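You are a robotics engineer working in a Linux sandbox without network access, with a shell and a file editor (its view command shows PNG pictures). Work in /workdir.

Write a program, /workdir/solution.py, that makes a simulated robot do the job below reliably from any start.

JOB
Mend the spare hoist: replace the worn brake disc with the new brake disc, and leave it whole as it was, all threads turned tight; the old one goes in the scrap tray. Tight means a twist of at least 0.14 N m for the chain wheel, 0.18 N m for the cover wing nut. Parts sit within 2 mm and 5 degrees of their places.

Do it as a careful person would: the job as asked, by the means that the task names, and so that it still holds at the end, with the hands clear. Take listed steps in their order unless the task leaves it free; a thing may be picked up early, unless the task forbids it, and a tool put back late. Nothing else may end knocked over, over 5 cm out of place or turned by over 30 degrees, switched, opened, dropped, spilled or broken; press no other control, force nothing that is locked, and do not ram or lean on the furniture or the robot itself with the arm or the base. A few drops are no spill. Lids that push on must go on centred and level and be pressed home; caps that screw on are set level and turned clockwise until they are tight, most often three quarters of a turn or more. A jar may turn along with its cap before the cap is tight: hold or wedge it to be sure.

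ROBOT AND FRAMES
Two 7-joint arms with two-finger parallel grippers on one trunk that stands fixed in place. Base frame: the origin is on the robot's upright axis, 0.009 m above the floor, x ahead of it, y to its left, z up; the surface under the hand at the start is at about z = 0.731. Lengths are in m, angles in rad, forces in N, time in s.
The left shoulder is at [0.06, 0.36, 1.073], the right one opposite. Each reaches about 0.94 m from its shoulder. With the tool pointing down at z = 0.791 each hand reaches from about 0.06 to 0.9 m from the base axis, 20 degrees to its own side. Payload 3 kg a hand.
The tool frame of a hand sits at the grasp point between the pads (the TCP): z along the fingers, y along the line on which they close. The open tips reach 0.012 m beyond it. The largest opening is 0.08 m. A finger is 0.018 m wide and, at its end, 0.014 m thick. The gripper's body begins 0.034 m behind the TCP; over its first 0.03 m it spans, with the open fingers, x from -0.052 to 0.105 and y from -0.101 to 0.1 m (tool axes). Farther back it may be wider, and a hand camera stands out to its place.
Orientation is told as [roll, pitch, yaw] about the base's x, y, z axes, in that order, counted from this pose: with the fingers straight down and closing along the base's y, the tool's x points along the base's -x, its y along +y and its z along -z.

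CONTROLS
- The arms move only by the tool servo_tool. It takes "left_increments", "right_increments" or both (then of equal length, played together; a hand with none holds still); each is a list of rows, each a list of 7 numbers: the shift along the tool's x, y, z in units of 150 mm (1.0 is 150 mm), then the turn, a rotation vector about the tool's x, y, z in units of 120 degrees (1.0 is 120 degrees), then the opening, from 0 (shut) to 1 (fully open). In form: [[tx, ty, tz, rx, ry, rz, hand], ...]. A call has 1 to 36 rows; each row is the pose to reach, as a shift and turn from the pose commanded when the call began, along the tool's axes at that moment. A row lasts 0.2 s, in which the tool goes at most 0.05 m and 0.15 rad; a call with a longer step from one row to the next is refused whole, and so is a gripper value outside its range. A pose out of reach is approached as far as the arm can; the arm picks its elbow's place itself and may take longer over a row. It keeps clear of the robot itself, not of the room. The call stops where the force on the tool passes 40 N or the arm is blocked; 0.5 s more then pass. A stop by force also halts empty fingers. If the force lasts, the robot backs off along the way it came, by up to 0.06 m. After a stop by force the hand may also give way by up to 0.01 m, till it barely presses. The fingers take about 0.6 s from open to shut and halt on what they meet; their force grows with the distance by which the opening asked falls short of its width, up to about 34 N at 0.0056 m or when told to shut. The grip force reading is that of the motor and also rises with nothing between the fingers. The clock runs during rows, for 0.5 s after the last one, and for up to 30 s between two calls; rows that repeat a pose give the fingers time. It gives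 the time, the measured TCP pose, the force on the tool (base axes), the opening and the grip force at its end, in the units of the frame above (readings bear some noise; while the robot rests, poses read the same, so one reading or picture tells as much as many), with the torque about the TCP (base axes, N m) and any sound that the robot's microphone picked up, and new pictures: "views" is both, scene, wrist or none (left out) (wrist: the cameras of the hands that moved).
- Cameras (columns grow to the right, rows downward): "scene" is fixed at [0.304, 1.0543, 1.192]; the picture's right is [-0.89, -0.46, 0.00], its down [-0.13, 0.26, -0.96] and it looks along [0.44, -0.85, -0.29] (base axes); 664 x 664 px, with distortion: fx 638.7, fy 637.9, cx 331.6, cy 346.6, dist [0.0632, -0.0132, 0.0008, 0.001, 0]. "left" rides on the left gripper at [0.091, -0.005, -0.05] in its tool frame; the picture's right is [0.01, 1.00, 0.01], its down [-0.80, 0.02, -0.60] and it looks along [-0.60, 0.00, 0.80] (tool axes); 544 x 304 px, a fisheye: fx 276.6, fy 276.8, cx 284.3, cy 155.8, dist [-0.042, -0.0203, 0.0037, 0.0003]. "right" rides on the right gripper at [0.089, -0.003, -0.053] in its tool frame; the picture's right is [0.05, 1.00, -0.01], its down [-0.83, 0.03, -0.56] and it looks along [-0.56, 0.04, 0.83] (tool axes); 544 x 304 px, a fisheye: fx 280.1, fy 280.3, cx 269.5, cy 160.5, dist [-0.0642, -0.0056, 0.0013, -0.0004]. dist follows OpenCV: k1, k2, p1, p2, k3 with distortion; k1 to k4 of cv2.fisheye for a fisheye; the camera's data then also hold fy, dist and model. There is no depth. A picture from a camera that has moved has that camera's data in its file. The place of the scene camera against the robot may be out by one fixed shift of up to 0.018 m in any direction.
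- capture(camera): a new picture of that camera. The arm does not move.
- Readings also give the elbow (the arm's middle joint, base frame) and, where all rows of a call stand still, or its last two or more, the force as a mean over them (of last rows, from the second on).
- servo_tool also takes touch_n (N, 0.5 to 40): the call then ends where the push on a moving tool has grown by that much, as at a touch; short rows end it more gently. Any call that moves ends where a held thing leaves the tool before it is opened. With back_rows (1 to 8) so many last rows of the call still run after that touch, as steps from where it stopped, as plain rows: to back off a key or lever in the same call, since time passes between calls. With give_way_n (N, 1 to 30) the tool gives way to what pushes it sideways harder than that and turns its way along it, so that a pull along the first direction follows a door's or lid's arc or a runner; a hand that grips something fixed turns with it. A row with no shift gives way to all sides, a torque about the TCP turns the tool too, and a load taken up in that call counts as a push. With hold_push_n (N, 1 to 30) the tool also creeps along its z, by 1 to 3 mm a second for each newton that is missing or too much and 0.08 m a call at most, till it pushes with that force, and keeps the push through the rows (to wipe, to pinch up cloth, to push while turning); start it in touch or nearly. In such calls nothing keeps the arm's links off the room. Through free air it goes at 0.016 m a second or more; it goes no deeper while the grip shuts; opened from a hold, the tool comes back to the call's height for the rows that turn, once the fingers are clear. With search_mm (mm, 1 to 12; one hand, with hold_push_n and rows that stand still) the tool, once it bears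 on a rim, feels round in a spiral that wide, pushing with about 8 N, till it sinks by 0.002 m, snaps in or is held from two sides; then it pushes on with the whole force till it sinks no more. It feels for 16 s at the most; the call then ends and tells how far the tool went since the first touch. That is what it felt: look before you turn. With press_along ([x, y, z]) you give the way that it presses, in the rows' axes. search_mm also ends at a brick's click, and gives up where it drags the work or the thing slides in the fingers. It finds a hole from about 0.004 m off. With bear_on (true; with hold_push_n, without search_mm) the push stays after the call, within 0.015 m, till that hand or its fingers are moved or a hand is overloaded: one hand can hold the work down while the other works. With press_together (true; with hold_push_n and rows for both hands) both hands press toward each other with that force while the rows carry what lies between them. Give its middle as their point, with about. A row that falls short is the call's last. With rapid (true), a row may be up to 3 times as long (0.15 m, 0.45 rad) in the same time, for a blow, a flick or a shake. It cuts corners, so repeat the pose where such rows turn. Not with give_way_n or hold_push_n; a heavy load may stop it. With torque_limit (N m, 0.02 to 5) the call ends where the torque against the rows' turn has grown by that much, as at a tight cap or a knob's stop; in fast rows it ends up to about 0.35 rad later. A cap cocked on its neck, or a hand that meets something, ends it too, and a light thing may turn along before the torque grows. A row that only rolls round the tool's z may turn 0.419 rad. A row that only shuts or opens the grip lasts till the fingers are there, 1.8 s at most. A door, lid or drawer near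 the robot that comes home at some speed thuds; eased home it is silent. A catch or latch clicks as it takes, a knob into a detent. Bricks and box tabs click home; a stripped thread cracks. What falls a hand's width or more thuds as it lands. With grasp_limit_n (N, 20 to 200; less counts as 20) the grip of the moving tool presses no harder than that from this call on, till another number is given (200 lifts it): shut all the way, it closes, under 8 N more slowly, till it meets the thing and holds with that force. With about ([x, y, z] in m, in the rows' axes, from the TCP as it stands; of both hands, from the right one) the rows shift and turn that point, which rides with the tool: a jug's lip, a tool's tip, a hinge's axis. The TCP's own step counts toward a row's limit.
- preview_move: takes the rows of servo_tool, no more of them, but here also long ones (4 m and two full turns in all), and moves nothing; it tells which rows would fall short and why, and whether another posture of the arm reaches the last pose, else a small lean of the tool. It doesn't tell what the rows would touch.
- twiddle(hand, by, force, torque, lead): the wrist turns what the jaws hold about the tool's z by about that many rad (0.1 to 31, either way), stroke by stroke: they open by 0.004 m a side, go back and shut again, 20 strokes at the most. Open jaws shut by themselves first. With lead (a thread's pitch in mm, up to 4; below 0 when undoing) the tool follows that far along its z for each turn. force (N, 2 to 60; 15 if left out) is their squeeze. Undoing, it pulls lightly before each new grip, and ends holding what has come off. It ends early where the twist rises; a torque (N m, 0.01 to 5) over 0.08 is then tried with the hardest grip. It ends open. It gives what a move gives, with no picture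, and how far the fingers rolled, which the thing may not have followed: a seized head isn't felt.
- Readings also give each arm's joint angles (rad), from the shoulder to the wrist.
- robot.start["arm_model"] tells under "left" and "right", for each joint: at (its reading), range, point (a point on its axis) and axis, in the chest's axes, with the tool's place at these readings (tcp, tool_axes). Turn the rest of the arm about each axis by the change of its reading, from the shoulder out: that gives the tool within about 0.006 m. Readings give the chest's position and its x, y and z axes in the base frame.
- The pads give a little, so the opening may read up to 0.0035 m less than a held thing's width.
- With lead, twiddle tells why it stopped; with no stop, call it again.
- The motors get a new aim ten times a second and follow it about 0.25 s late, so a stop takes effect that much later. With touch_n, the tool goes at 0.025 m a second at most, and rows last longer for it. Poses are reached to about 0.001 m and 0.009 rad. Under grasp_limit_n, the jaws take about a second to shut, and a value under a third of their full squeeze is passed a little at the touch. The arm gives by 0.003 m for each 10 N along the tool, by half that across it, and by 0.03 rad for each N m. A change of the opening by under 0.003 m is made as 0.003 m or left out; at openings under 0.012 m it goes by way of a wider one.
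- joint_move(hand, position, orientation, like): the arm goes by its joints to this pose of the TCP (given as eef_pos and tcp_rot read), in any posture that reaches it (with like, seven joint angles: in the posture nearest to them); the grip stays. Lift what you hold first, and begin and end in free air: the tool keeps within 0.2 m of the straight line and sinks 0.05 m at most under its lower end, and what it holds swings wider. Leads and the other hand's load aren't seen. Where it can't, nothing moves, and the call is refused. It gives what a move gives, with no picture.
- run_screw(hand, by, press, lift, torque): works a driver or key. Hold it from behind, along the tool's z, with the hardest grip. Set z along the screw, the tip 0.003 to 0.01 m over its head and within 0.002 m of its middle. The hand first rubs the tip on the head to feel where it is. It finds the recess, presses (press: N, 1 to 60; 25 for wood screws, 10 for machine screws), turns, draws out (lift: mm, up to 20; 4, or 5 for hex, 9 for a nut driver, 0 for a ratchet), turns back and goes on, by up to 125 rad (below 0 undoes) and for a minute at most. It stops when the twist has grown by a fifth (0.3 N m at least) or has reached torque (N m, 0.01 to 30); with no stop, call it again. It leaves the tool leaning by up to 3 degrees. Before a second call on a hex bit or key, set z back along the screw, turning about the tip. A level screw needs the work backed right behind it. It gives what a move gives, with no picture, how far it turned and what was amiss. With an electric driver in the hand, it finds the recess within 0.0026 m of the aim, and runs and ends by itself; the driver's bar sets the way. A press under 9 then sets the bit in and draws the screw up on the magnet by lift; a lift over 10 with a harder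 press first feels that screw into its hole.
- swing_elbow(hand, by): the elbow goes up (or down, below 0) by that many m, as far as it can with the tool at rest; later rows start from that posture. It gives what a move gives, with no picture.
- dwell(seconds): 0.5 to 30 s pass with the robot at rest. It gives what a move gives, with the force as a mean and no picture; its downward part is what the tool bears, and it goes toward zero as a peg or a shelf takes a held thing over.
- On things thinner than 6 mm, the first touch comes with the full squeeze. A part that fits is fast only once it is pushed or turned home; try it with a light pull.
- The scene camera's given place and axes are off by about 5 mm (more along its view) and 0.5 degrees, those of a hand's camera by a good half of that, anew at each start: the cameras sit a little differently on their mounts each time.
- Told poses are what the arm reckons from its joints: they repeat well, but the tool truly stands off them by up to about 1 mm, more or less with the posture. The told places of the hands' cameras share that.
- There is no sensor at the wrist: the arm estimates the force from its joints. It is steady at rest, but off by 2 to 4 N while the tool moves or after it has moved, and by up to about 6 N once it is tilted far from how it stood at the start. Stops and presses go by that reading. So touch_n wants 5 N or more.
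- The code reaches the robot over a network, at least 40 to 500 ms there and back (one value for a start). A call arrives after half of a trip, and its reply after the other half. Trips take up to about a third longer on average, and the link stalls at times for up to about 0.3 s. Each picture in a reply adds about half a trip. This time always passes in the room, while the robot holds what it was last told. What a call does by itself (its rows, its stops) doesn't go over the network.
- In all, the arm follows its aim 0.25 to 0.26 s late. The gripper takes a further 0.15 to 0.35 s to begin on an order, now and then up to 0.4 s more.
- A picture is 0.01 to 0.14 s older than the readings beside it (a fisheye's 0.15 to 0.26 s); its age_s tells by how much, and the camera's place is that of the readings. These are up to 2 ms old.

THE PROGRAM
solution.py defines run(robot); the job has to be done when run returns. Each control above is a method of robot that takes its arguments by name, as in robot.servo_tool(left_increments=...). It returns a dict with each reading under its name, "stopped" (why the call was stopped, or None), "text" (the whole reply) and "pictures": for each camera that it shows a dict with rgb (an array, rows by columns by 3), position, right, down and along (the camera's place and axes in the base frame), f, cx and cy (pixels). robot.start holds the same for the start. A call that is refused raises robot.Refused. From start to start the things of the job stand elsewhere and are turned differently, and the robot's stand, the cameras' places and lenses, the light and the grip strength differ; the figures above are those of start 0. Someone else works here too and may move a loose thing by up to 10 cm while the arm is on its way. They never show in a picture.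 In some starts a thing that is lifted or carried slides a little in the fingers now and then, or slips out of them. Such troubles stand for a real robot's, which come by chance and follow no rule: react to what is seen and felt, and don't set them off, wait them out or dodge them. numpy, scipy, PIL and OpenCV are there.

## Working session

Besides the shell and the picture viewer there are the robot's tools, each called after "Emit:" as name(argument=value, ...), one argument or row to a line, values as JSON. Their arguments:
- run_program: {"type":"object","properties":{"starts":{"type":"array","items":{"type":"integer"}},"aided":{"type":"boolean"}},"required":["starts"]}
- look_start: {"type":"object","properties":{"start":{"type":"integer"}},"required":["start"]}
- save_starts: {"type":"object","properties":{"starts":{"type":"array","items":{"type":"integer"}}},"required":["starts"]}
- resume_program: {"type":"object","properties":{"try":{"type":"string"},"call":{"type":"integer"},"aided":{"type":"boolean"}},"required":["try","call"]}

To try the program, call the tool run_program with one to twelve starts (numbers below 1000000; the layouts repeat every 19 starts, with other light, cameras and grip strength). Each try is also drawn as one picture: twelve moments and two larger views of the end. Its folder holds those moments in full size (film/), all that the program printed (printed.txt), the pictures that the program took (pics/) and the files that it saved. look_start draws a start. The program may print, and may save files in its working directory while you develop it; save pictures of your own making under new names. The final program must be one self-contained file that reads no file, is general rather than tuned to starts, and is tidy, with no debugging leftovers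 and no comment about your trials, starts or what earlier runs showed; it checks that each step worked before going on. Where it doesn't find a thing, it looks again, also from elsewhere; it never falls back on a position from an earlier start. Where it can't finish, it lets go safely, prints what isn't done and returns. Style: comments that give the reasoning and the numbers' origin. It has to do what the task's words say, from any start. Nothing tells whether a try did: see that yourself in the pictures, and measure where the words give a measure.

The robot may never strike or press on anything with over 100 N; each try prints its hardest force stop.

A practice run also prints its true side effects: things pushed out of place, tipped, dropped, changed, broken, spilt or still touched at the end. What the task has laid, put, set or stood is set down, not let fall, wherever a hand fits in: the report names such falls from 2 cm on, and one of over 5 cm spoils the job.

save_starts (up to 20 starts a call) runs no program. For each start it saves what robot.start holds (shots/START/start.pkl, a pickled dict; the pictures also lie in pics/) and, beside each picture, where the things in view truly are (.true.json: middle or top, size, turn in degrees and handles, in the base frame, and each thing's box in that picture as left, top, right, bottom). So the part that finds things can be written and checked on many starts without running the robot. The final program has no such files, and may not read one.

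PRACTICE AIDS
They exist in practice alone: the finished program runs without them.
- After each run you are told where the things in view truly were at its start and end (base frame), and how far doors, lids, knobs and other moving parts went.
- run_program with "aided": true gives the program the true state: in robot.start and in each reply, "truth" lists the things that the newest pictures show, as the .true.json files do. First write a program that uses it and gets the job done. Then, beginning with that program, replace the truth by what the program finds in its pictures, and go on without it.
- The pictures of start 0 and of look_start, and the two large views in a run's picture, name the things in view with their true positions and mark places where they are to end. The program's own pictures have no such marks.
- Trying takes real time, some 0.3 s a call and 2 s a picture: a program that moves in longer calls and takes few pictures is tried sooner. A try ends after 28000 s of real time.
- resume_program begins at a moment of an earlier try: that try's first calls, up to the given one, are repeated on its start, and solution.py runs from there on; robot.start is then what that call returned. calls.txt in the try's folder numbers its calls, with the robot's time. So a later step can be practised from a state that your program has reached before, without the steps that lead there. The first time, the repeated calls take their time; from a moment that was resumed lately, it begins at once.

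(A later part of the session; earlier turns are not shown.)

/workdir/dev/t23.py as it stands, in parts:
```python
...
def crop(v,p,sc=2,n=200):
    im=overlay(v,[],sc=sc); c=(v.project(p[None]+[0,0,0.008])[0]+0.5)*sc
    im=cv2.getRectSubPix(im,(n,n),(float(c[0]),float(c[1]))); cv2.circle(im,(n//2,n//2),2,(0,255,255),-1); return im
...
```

Emit:
run_program(
  starts=[196,197,198,199,200,201,202,203,204,205,206,207],
)

```text
start 196: the program ran to its end; ended at 1540 s after 646 calls; force stops 0; side effects: none; picture: runs/075_start196/film.png
truly, at the start (base frame, m): bronze backing ring middle [0.707, -0.065, 0.825], turned -95.0 degrees; ratchet middle [0.707, -0.065, 0.833], turned -95.0 degrees; new brake disc middle [0.604, 0.172, 0.753], turned 56.0 degrees; hoist cover middle [0.707, -0.065, 0.877], turned -95.0 degrees; chain wheel middle [0.707, -0.065, 0.861], turned -95.0 degrees; cover wing nut middle [0.712, 0.001, 0.882], turned -75.0 degrees; cover wing nut middle [0.701, -0.131, 0.88], turned -95.0 degrees; worn brake disc middle [0.707, -0.065, 0.84], turned -95.0 degrees; hoist scrap top [0.68, -0.358, 0.736], turned -73.0 degrees; scrap tray middle [0.68, -0.358, 0.746], turned -73.0 degrees; disc rest middle [0.604, 0.172, 0.741], turned -127.0 degrees
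truly, at the end (base frame, m): bronze backing ring middle [0.707, -0.065, 0.825], turned -95.0 degrees; ratchet middle [0.707, -0.065, 0.833], turned -95.0 degrees; new brake disc middle [0.707, -0.065, 0.84], turned 39.0 degrees; hoist cover middle [0.707, -0.065, 0.877], turned -95.0 degrees; chain wheel middle [0.707, -0.065, 0.861], turned 44.0 degrees; shaft cap middle [0.707, -0.065, 0.886], turned -92.0 degrees; cover wing nut middle [0.712, 0.001, 0.88], turned -69.0 degrees; cover wing nut middle [0.701, -0.131, 0.88], turned -67.0 degrees; worn brake disc middle [0.68, -0.357, 0.739], turned -120.0 degrees; hoist scrap top [0.68, -0.358, 0.736], turned -73.0 degrees
The hoist is mended.

start 197: the program ran to its end; ended at 1570 s after 731 calls; force stops 0; side effects: none; picture: runs/075_start197/film.png
truly, at the start (base frame, m): bronze backing ring middle [0.655, 0.084, 0.829], turned -92.0 degrees; ratchet middle [0.655, 0.084, 0.836], turned -92.0 degrees; new brake disc middle [0.529, 0.291, 0.761], turned 62.0 degrees; hoist cover middle [0.655, 0.084, 0.877], turned -92.0 degrees; chain wheel middle [0.655, 0.084, 0.863], turned -92.0 degrees; cover wing nut middle [0.657, 0.146, 0.881], turned 58.0 degrees; cover wing nut middle [0.653, 0.022, 0.881], turned 139.0 degrees; hoist scrap top [0.674, -0.287, 0.745], turned -101.0 degrees; scrap tray middle [0.674, -0.287, 0.755], turned -101.0 degrees; disc rest middle [0.532, 0.287, 0.75], turned -103.0 degrees
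truly, at the end (base frame, m): bronze backing ring middle [0.655, 0.084, 0.829], turned -92.0 degrees; ratchet middle [0.655, 0.084, 0.836], turned -92.0 degrees; hoist cover middle [0.656, 0.084, 0.877], turned -92.0 degrees; chain wheel middle [0.655, 0.084, 0.863], turned 9.0 degrees; cover wing nut middle [0.657, 0.146, 0.881], turned -37.0 degrees; cover wing nut middle [0.653, 0.022, 0.881], turned -43.0 degrees; worn brake disc middle [0.675, -0.286, 0.748], turned -113.0 degrees; hoist scrap top [0.674, -0.287, 0.745], turned -101.0 degrees; disc rest middle [0.532, 0.287, 0.75], turned -103.0 degrees
The hoist is mended.

start 198: the program ran to its end; ended at 1509 s after 692 calls; force stops 0; side effects: none; picture: runs/075_start198/film.png
truly, at the start (base frame, m): bronze backing ring middle [0.704, 0.124, 0.821], turned -88.0 degrees; ratchet middle [0.704, 0.124, 0.828], turned -88.0 degrees; new brake disc middle [0.543, 0.3, 0.753], turned 75.0 degrees; hoist cover middle [0.704, 0.124, 0.869], turned -88.0 degrees; chain wheel middle [0.704, 0.124, 0.855], turned -88.0 degrees; cover wing nut middle [0.702, 0.186, 0.873], turned -88.0 degrees; cover wing nut middle [0.706, 0.062, 0.873], turned -88.0 degrees; worn brake disc middle [0.704, 0.124, 0.835], turned -88.0 degrees; hoist scrap top [0.588, -0.172, 0.737], turned -87.0 degrees; disc rest middle [0.542, 0.298, 0.742], turned -84.0 degrees; scrap tray middle [0.588, -0.172, 0.746], turned -87.0 degrees
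truly, at the end (base frame, m): bronze backing ring middle [0.704, 0.124, 0.821], turned -88.0 degrees; ratchet middle [0.704, 0.124, 0.828], turned -88.0 degrees; new brake disc middle [0.704, 0.124, 0.835], turned 55.0 degrees; hoist cover middle [0.704, 0.123, 0.869], turned -88.0 degrees; chain wheel middle [0.704, 0.124, 0.855], turned 48.0 degrees; cover wing nut middle [0.702, 0.186, 0.873], turned -90.0 degrees; cover wing nut middle [0.706, 0.062, 0.873], turned -83.0 degrees; worn brake disc middle [0.589, -0.171, 0.74], turned -100.0 degrees; hoist scrap top [0.588, -0.172, 0.737], turned -87.0 degrees; disc rest middle [0.542, 0.298, 0.742], turned -84.0 degrees
The hoist is mended.

start 199: the program ran to its end; ended at 1538 s after 674 calls; force stops 0; side effects: none; picture: runs/075_start199/film.png
truly, at the start (base frame, m): bronze backing ring middle [0.692, 0.134, 0.819], turned -89.0 degrees; ratchet middle [0.692, 0.134, 0.826], turned -89.0 degrees; new brake disc middle [0.567, 0.267, 0.751], turned 71.0 degrees; hoist cover middle [0.692, 0.134, 0.867], turned -89.0 degrees; chain wheel middle [0.692, 0.134, 0.852], turned -89.0 degrees; cover wing nut middle [0.69, 0.196, 0.87], turned -89.0 degrees; cover wing nut middle [0.693, 0.072, 0.871], turned 9.0 degrees; worn brake disc middle [0.692, 0.134, 0.833], turned -89.0 degrees; hoist scrap top [0.626, -0.168, 0.735], turned -67.0 degrees; disc rest middle [0.568, 0.263, 0.74], turned -123.0 degrees; scrap tray middle [0.626, -0.168, 0.745], turned -67.0 degrees
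truly, at the end (base frame, m): bronze backing ring middle [0.692, 0.134, 0.819], turned -89.0 degrees; ratchet middle [0.692, 0.134, 0.826], turned -89.0 degrees; new brake disc middle [0.692, 0.133, 0.833], turned 50.0 degrees; hoist cover middle [0.692, 0.134, 0.867], turned -89.0 degrees; chain wheel middle [0.692, 0.134, 0.852], turned -60.0 degrees; cover wing nut middle [0.69, 0.196, 0.87], turned -123.0 degrees; cover wing nut middle [0.693, 0.072, 0.87], turned -120.0 degrees; worn brake disc middle [0.627, -0.168, 0.738], turned -101.0 degrees; hoist scrap top [0.626, -0.168, 0.735], turned -67.0 degrees
The hoist is mended.

start 200: the program ran to its end; ended at 1527 s after 708 calls; force stops 0; side effects: none; picture: runs/075_start200/film.png
truly, at the start (base frame, m): bronze backing ring middle [0.656, 0.036, 0.841], turned -86.0 degrees; ratchet middle [0.656, 0.036, 0.849], turned -86.0 degrees; new brake disc middle [0.585, 0.251, 0.767], turned -128.0 degrees; hoist cover middle [0.656, 0.036, 0.893], turned -86.0 degrees; chain wheel middle [0.656, 0.036, 0.877], turned -86.0 degrees; cover wing nut middle [0.651, 0.101, 0.899], turned -63.0 degrees; cover wing nut middle [0.661, -0.03, 0.898], turned 50.0 degrees; hoist scrap top [0.702, -0.219, 0.752], turned -76.0 degrees
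truly, at the end (base frame, m): bronze backing ring middle [0.656, 0.036, 0.841], turned -86.0 degrees; ratchet middle [0.656, 0.036, 0.849], turned -86.0 degrees; hoist cover middle [0.656, 0.035, 0.893], turned -85.0 degrees; chain wheel middle [0.656, 0.036, 0.877], turned 19.0 degrees; cover wing nut middle [0.651, 0.101, 0.896], turned -116.0 degrees; cover wing nut middle [0.661, -0.03, 0.896], turned 11.0 degrees; worn brake disc middle [0.703, -0.218, 0.755], turned -108.0 degrees; hoist scrap top [0.702, -0.219, 0.752], turned -76.0 degrees
The hoist is mended.

start 201: the program ran to its end; ended at 1510 s after 674 calls; force stops 0; side effects: none; picture: runs/075_start201/film.png
truly, at the start (base frame, m): bronze backing ring middle [0.653, -0.028, 0.831], turned -92.0 degrees; ratchet middle [0.653, -0.028, 0.838], turned -92.0 degrees; new brake disc middle [0.609, 0.228, 0.763], turned 86.0 degrees; hoist cover middle [0.653, -0.028, 0.88], turned -92.0 degrees; chain wheel middle [0.653, -0.028, 0.865], turned -92.0 degrees; cover wing nut middle [0.655, 0.034, 0.884], turned 16.0 degrees; cover wing nut middle [0.651, -0.09, 0.885], turned -84.0 degrees; worn brake disc middle [0.653, -0.028, 0.846], turned -92.0 degrees; hoist scrap top [0.562, -0.351, 0.747], turned -128.0 degrees; disc rest middle [0.612, 0.227, 0.752], turned -94.0 degrees; scrap tray middle [0.562, -0.351, 0.757], turned -128.0 degrees
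truly, at the end (base frame, m): bronze backing ring middle [0.653, -0.028, 0.831], turned -92.0 degrees; ratchet middle [0.653, -0.028, 0.838], turned -92.0 degrees; new brake disc middle [0.653, -0.028, 0.846], turned 72.0 degrees; hoist cover middle [0.653, -0.028, 0.88], turned -92.0 degrees; chain wheel middle [0.653, -0.028, 0.865], turned 5.0 degrees; cover wing nut middle [0.655, 0.034, 0.884], turned -122.0 degrees; cover wing nut middle [0.651, -0.09, 0.884], turned 18.0 degrees; worn brake disc middle [0.563, -0.349, 0.75], turned -119.0 degrees; hoist scrap top [0.562, -0.351, 0.747], turned -128.0 degrees; scrap tray middle [0.562, -0.351, 0.757], turned -128.0 degrees
The hoist is mended.

start 202: the program ran to its end; ended at 1494 s after 683 calls; force stops 0; side effects: none; picture: runs/075_start202/film.png
truly, at the start (base frame, m): bronze backing ring middle [0.764, 0.063, 0.833], turned -96.0 degrees; ratchet middle [0.764, 0.063, 0.84], turned -96.0 degrees; new brake disc middle [0.625, 0.246, 0.765], turned 81.0 degrees; hoist cover middle [0.764, 0.063, 0.881], turned -96.0 degrees; chain wheel middle [0.764, 0.063, 0.866], turned -96.0 degrees; cover wing nut middle [0.771, 0.124, 0.884], turned -96.0 degrees; cover wing nut middle [0.758, 0.002, 0.884], turned -96.0 degrees; worn brake disc middle [0.764, 0.063, 0.847], turned -96.0 degrees; hoist scrap top [0.642, -0.199, 0.75], turned -147.0 degrees; disc rest middle [0.627, 0.247, 0.754], turned -111.0 degrees; scrap tray middle [0.642, -0.199, 0.76], turned -147.0 degrees
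truly, at the end (base frame, m): bronze backing ring middle [0.764, 0.063, 0.833], turned -96.0 degrees; ratchet middle [0.764, 0.063, 0.84], turned -96.0 degrees; new brake disc middle [0.764, 0.062, 0.847], turned 58.0 degrees; hoist cover middle [0.765, 0.063, 0.881], turned -96.0 degrees; chain wheel middle [0.764, 0.063, 0.866], turned 76.0 degrees; cover wing nut middle [0.771, 0.124, 0.884], turned -86.0 degrees; cover wing nut middle [0.758, 0.002, 0.884], turned -146.0 degrees; worn brake disc middle [0.641, -0.2, 0.753], turned -105.0 degrees; hoist scrap top [0.642, -0.199, 0.75], turned -147.0 degrees
The hoist is mended.

start 203: the program ran to its end; ended at 1516 s after 665 calls; force stops 0; side effects: none; picture: runs/075_start203/film.png
truly, at the start (base frame, m): bronze backing ring middle [0.672, 0.095, 0.827], turned -88.0 degrees; ratchet middle [0.672, 0.095, 0.834], turned -88.0 degrees; new brake disc middle [0.582, 0.256, 0.757], turned 76.0 degrees; hoist cover middle [0.672, 0.095, 0.876], turned -88.0 degrees; chain wheel middle [0.672, 0.095, 0.862], turned -88.0 degrees; cover wing nut middle [0.67, 0.158, 0.882], turned 28.0 degrees; cover wing nut middle [0.674, 0.032, 0.88], turned -88.0 degrees; worn brake disc middle [0.672, 0.095, 0.841], turned -88.0 degrees; hoist scrap top [0.68, -0.164, 0.742], turned -64.0 degrees; scrap tray middle [0.68, -0.164, 0.752], turned -64.0 degrees; disc rest middle [0.586, 0.253, 0.746], turned -130.0 degrees
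truly, at the end (base frame, m): bronze backing ring middle [0.672, 0.095, 0.827], turned -88.0 degrees; ratchet middle [0.672, 0.095, 0.834], turned -88.0 degrees; new brake disc middle [0.672, 0.094, 0.841], turned 61.0 degrees; hoist cover middle [0.673, 0.094, 0.876], turned -89.0 degrees; chain wheel middle [0.672, 0.095, 0.862], turned 61.0 degrees; cover wing nut middle [0.67, 0.158, 0.88], turned -116.0 degrees; cover wing nut middle [0.674, 0.032, 0.88], turned -128.0 degrees; worn brake disc middle [0.676, -0.162, 0.745], turned -102.0 degrees; hoist scrap top [0.68, -0.164, 0.742], turned -64.0 degrees
The hoist is mended.

start 204: the program ran to its end; ended at 1801 s after 708 calls; force stops 0; side effects: none; picture: runs/075_start204/film.png
truly, at the start (base frame, m): bronze backing ring middle [0.728, 0.089, 0.839], turned -96.0 degrees; ratchet middle [0.728, 0.089, 0.847], turned -97.0 degrees; new brake disc middle [0.798, 0.233, 0.767], turned -127.0 degrees; hoist cover middle [0.728, 0.089, 0.891], turned -96.0 degrees; chain wheel middle [0.728, 0.089, 0.875], turned -96.0 degrees; cover wing nut middle [0.735, 0.154, 0.895], turned -132.0 degrees; cover wing nut middle [0.72, 0.023, 0.897], turned -37.0 degrees; worn brake disc middle [0.728, 0.089, 0.854], turned -97.0 degrees; hoist scrap top [0.757, -0.297, 0.751], turned -143.0 degrees
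truly, at the end (base frame, m): bronze backing ring middle [0.728, 0.089, 0.839], turned -97.0 degrees; ratchet middle [0.728, 0.089, 0.847], turned -97.0 degrees; new brake disc middle [0.728, 0.089, 0.854], turned -60.0 degrees; hoist cover middle [0.728, 0.089, 0.891], turned -97.0 degrees; chain wheel middle [0.728, 0.089, 0.875], turned -73.0 degrees; cover wing nut middle [0.735, 0.154, 0.894], turned -82.0 degrees; cover wing nut middle [0.72, 0.023, 0.894], turned -93.0 degrees; worn brake disc middle [0.758, -0.294, 0.754], turned -115.0 degrees; hoist scrap top [0.758, -0.297, 0.751], turned -143.0 degrees
The hoist is mended.

start 205: the program ran to its end; ended at 1563 s after 700 calls; force stops 0; side effects: none; picture: runs/075_start205/film.png
truly, at the start (base frame, m): bronze backing ring middle [0.693, -0.058, 0.83], turned -92.0 degrees; ratchet middle [0.693, -0.058, 0.837], turned -92.0 degrees; new brake disc middle [0.575, 0.196, 0.758], turned 45.0 degrees; hoist cover middle [0.693, -0.058, 0.881], turned -92.0 degrees; chain wheel middle [0.693, -0.058, 0.866], turned -92.0 degrees; cover wing nut middle [0.695, 0.007, 0.887], turned 92.0 degrees; cover wing nut middle [0.691, -0.124, 0.885], turned -92.0 degrees; worn brake disc middle [0.693, -0.058, 0.845], turned -92.0 degrees; hoist scrap top [0.822, -0.346, 0.741], turned -85.0 degrees; disc rest middle [0.575, 0.196, 0.746], turned -135.0 degrees
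truly, at the end (base frame, m): bronze backing ring middle [0.693, -0.058, 0.83], turned -92.0 degrees; ratchet middle [0.693, -0.058, 0.837], turned -92.0 degrees; new brake disc middle [0.693, -0.059, 0.845], turned 30.0 degrees; hoist cover middle [0.694, -0.058, 0.881], turned -92.0 degrees; chain wheel middle [0.693, -0.058, 0.866], turned -50.0 degrees; cover wing nut middle [0.695, 0.007, 0.885], turned -134.0 degrees; cover wing nut middle [0.691, -0.124, 0.885], turned 18.0 degrees; worn brake disc middle [0.821, -0.345, 0.744], turned -118.0 degrees; hoist scrap top [0.822, -0.346, 0.741], turned -85.0 degrees
The hoist is mended.

start 206: the program ran to its end; ended at 1453 s after 646 calls; force stops 0; side effects: none; picture: runs/075_start206/film.png
truly, at the start (base frame, m): bronze backing ring middle [0.657, 0.061, 0.821], turned -86.0 degrees; ratchet middle [0.657, 0.061, 0.828], turned -86.0 degrees; new brake disc middle [0.501, 0.25, 0.755], turned 105.0 degrees; hoist cover middle [0.657, 0.061, 0.869], turned -86.0 degrees; chain wheel middle [0.657, 0.061, 0.855], turned -86.0 degrees; cover wing nut middle [0.653, 0.122, 0.874], turned 49.0 degrees; cover wing nut middle [0.66, 0.0, 0.872], turned -86.0 degrees; worn brake disc middle [0.657, 0.061, 0.835], turned -86.0 degrees; hoist scrap top [0.753, -0.321, 0.739], turned -85.0 degrees; disc rest middle [0.501, 0.254, 0.744], turned -83.0 degrees
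truly, at the end (base frame, m): bronze backing ring middle [0.657, 0.061, 0.821], turned -86.0 degrees; ratchet middle [0.657, 0.061, 0.828], turned -86.0 degrees; new brake disc middle [0.657, 0.061, 0.835], turned 92.0 degrees; hoist cover middle [0.657, 0.061, 0.869], turned -87.0 degrees; chain wheel middle [0.657, 0.061, 0.855], turned 15.0 degrees; cover wing nut middle [0.653, 0.122, 0.872], turned -115.0 degrees; cover wing nut middle [0.66, 0.0, 0.872], turned 2.0 degrees; worn brake disc middle [0.748, -0.321, 0.742], turned -117.0 degrees; hoist scrap top [0.753, -0.321, 0.739], turned -85.0 degrees; disc rest middle [0.501, 0.254, 0.744], turned -83.0 degrees
The hoist is mended.

start 207: the program ran to its end; ended at 1702 s after 682 calls; force stops 0; side effects: none; picture: runs/075_start207/film.png
truly, at the start (base frame, m): bronze backing ring middle [0.724, -0.003, 0.83], turned -97.0 degrees; ratchet middle [0.724, -0.003, 0.837], turned -97.0 degrees; new brake disc middle [0.725, 0.228, 0.759], turned -88.0 degrees; hoist cover middle [0.724, -0.003, 0.879], turned -97.0 degrees; chain wheel middle [0.724, -0.003, 0.864], turned -97.0 degrees; cover wing nut middle [0.732, 0.06, 0.885], turned 165.0 degrees; cover wing nut middle [0.716, -0.067, 0.883], turned -97.0 degrees; worn brake disc middle [0.724, -0.003, 0.844], turned -97.0 degrees; hoist scrap top [0.806, -0.294, 0.744], turned -98.0 degrees; scrap tray middle [0.806, -0.294, 0.754], turned -98.0 degrees; disc rest middle [0.73, 0.229, 0.748], turned -69.0 degrees
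truly, at the end (base frame, m): bronze backing ring middle [0.724, -0.003, 0.83], turned -97.0 degrees; ratchet middle [0.724, -0.003, 0.837], turned -97.0 degrees; new brake disc middle [0.724, -0.004, 0.844], turned -113.0 degrees; hoist cover middle [0.725, -0.003, 0.879], turned -97.0 degrees; chain wheel middle [0.724, -0.003, 0.864], turned 72.0 degrees; cover wing nut middle [0.732, 0.06, 0.883], turned -88.0 degrees; cover wing nut middle [0.716, -0.067, 0.883], turned -158.0 degrees; worn brake disc middle [0.809, -0.292, 0.747], turned -115.0 degrees; hoist scrap top [0.806, -0.294, 0.744], turned -98.0 degrees
The hoist is mended.
```

```bash
cd /workdir && cmp solution.py runs/075_start207/solution.py && echo identical && python3 - <<'EOF'
from PIL import Image
import glob
rows=[]
for s in (197,200):
    f=sorted(glob.glob(f'runs/075_start{s}/film/*.png'))
    rows.append([Image.open(f[k]).convert('RGB') for k in (0,8,11)])
W=Image.new('RGB',(1200,600))
for r,row in enumerate(rows):
    for c,im in enumerate(row):
        w,h=im.size
        W.paste(im.crop((int(w*.3),int(h*.42),int(w*.85),int(h*.83))).resize((400,300)),(400*c,300*r))
W.save('/workdir/pics/final_check.png')
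EOF
```

```text
identical
```

View /workdir/pics/final_check.png

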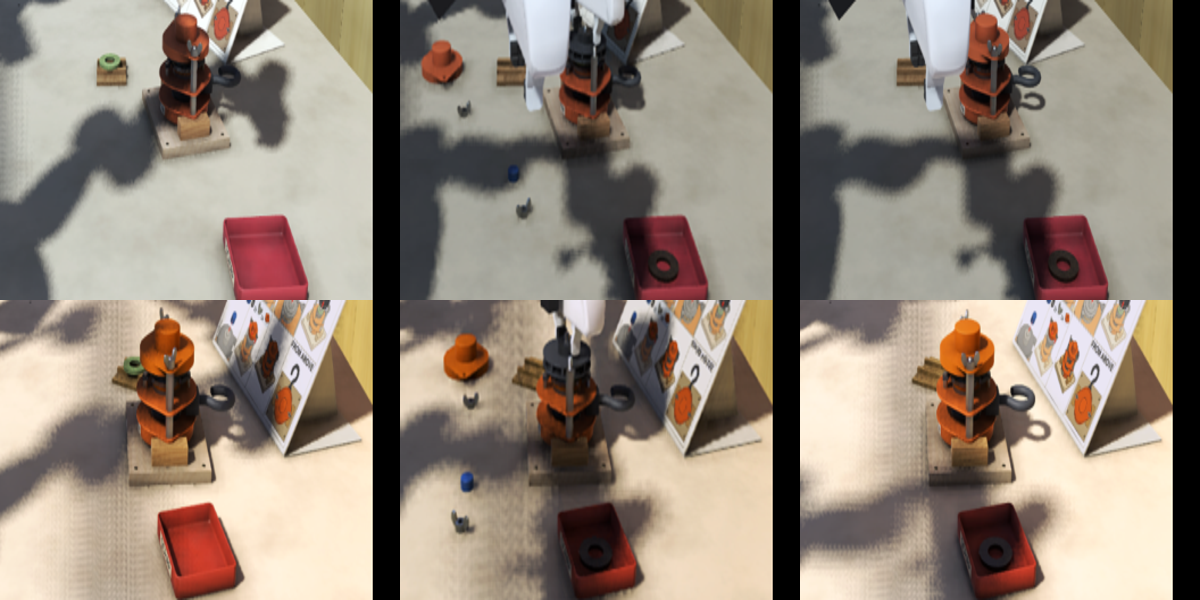

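```bash
cd /workdir && cmp solution.py runs/075_start207/solution.py && echo identical; for b in 034 036 039 045 049 052 055 075; do echo -n "$b: $(grep -l 'hoist is mended' runs/${b}_*/printed.txt | wc -l)/$(ls -d runs/${b}_* | wc -l)  "; done; echo; for f in $(grep -L 'hoist is mended' runs/0{34,36,39,45,49,52,55,75}_*/printed.txt); do echo "$f: $(head -2 $f | cut -c1-90 | tr '\n' ' ') ... $(grep Stopped $f | cut -c1-70)"; done; cat runs/075_*/printed.txt | sort | uniq -c
```

```text
identical
034: 11/12  036: 12/12  039: 11/12  045: 10/12  049: 11/12  052: 12/12  055: 12/12  075: 12/12  
runs/034_start116/printed.txt: Trouble with the new disc: the left hand met something on its way. Trouble with the new disc: the left hand met something on its way.  ... Stopped: 6 tries with the new disc failed. Not done: lay on the new di
runs/039_start140/printed.txt: Trouble with the cover: the fingers did not close on it squarely. Trouble with the wing nut: the left hand cannot reach [0.166 0.235 0.978].  ... Stopped: every try with the wing nut failed. Not done: screw on the wi
runs/045_start149/printed.txt: Looking again, as the new disc is not to be seen. Looking again, as the new disc is not to be seen.  ... Stopped: the things for the job were not all found. Not done: the whol
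runs/045_start154/printed.txt: Trouble with the wing nut: it slipped out of the right hand. Trouble with the wing nut: it slipped out of the left hand.  ... Stopped: every try with the wing nut failed. Not done: screw on the wi
runs/049_start169/printed.txt: Trouble with the chain wheel: it slipped out of the right hand. Trouble with the chain wheel: the fingers did not close on it squarely.  ... Stopped: every try with the wing nut failed. Not done: screw on the wi
     12 The hoist is mended.
```

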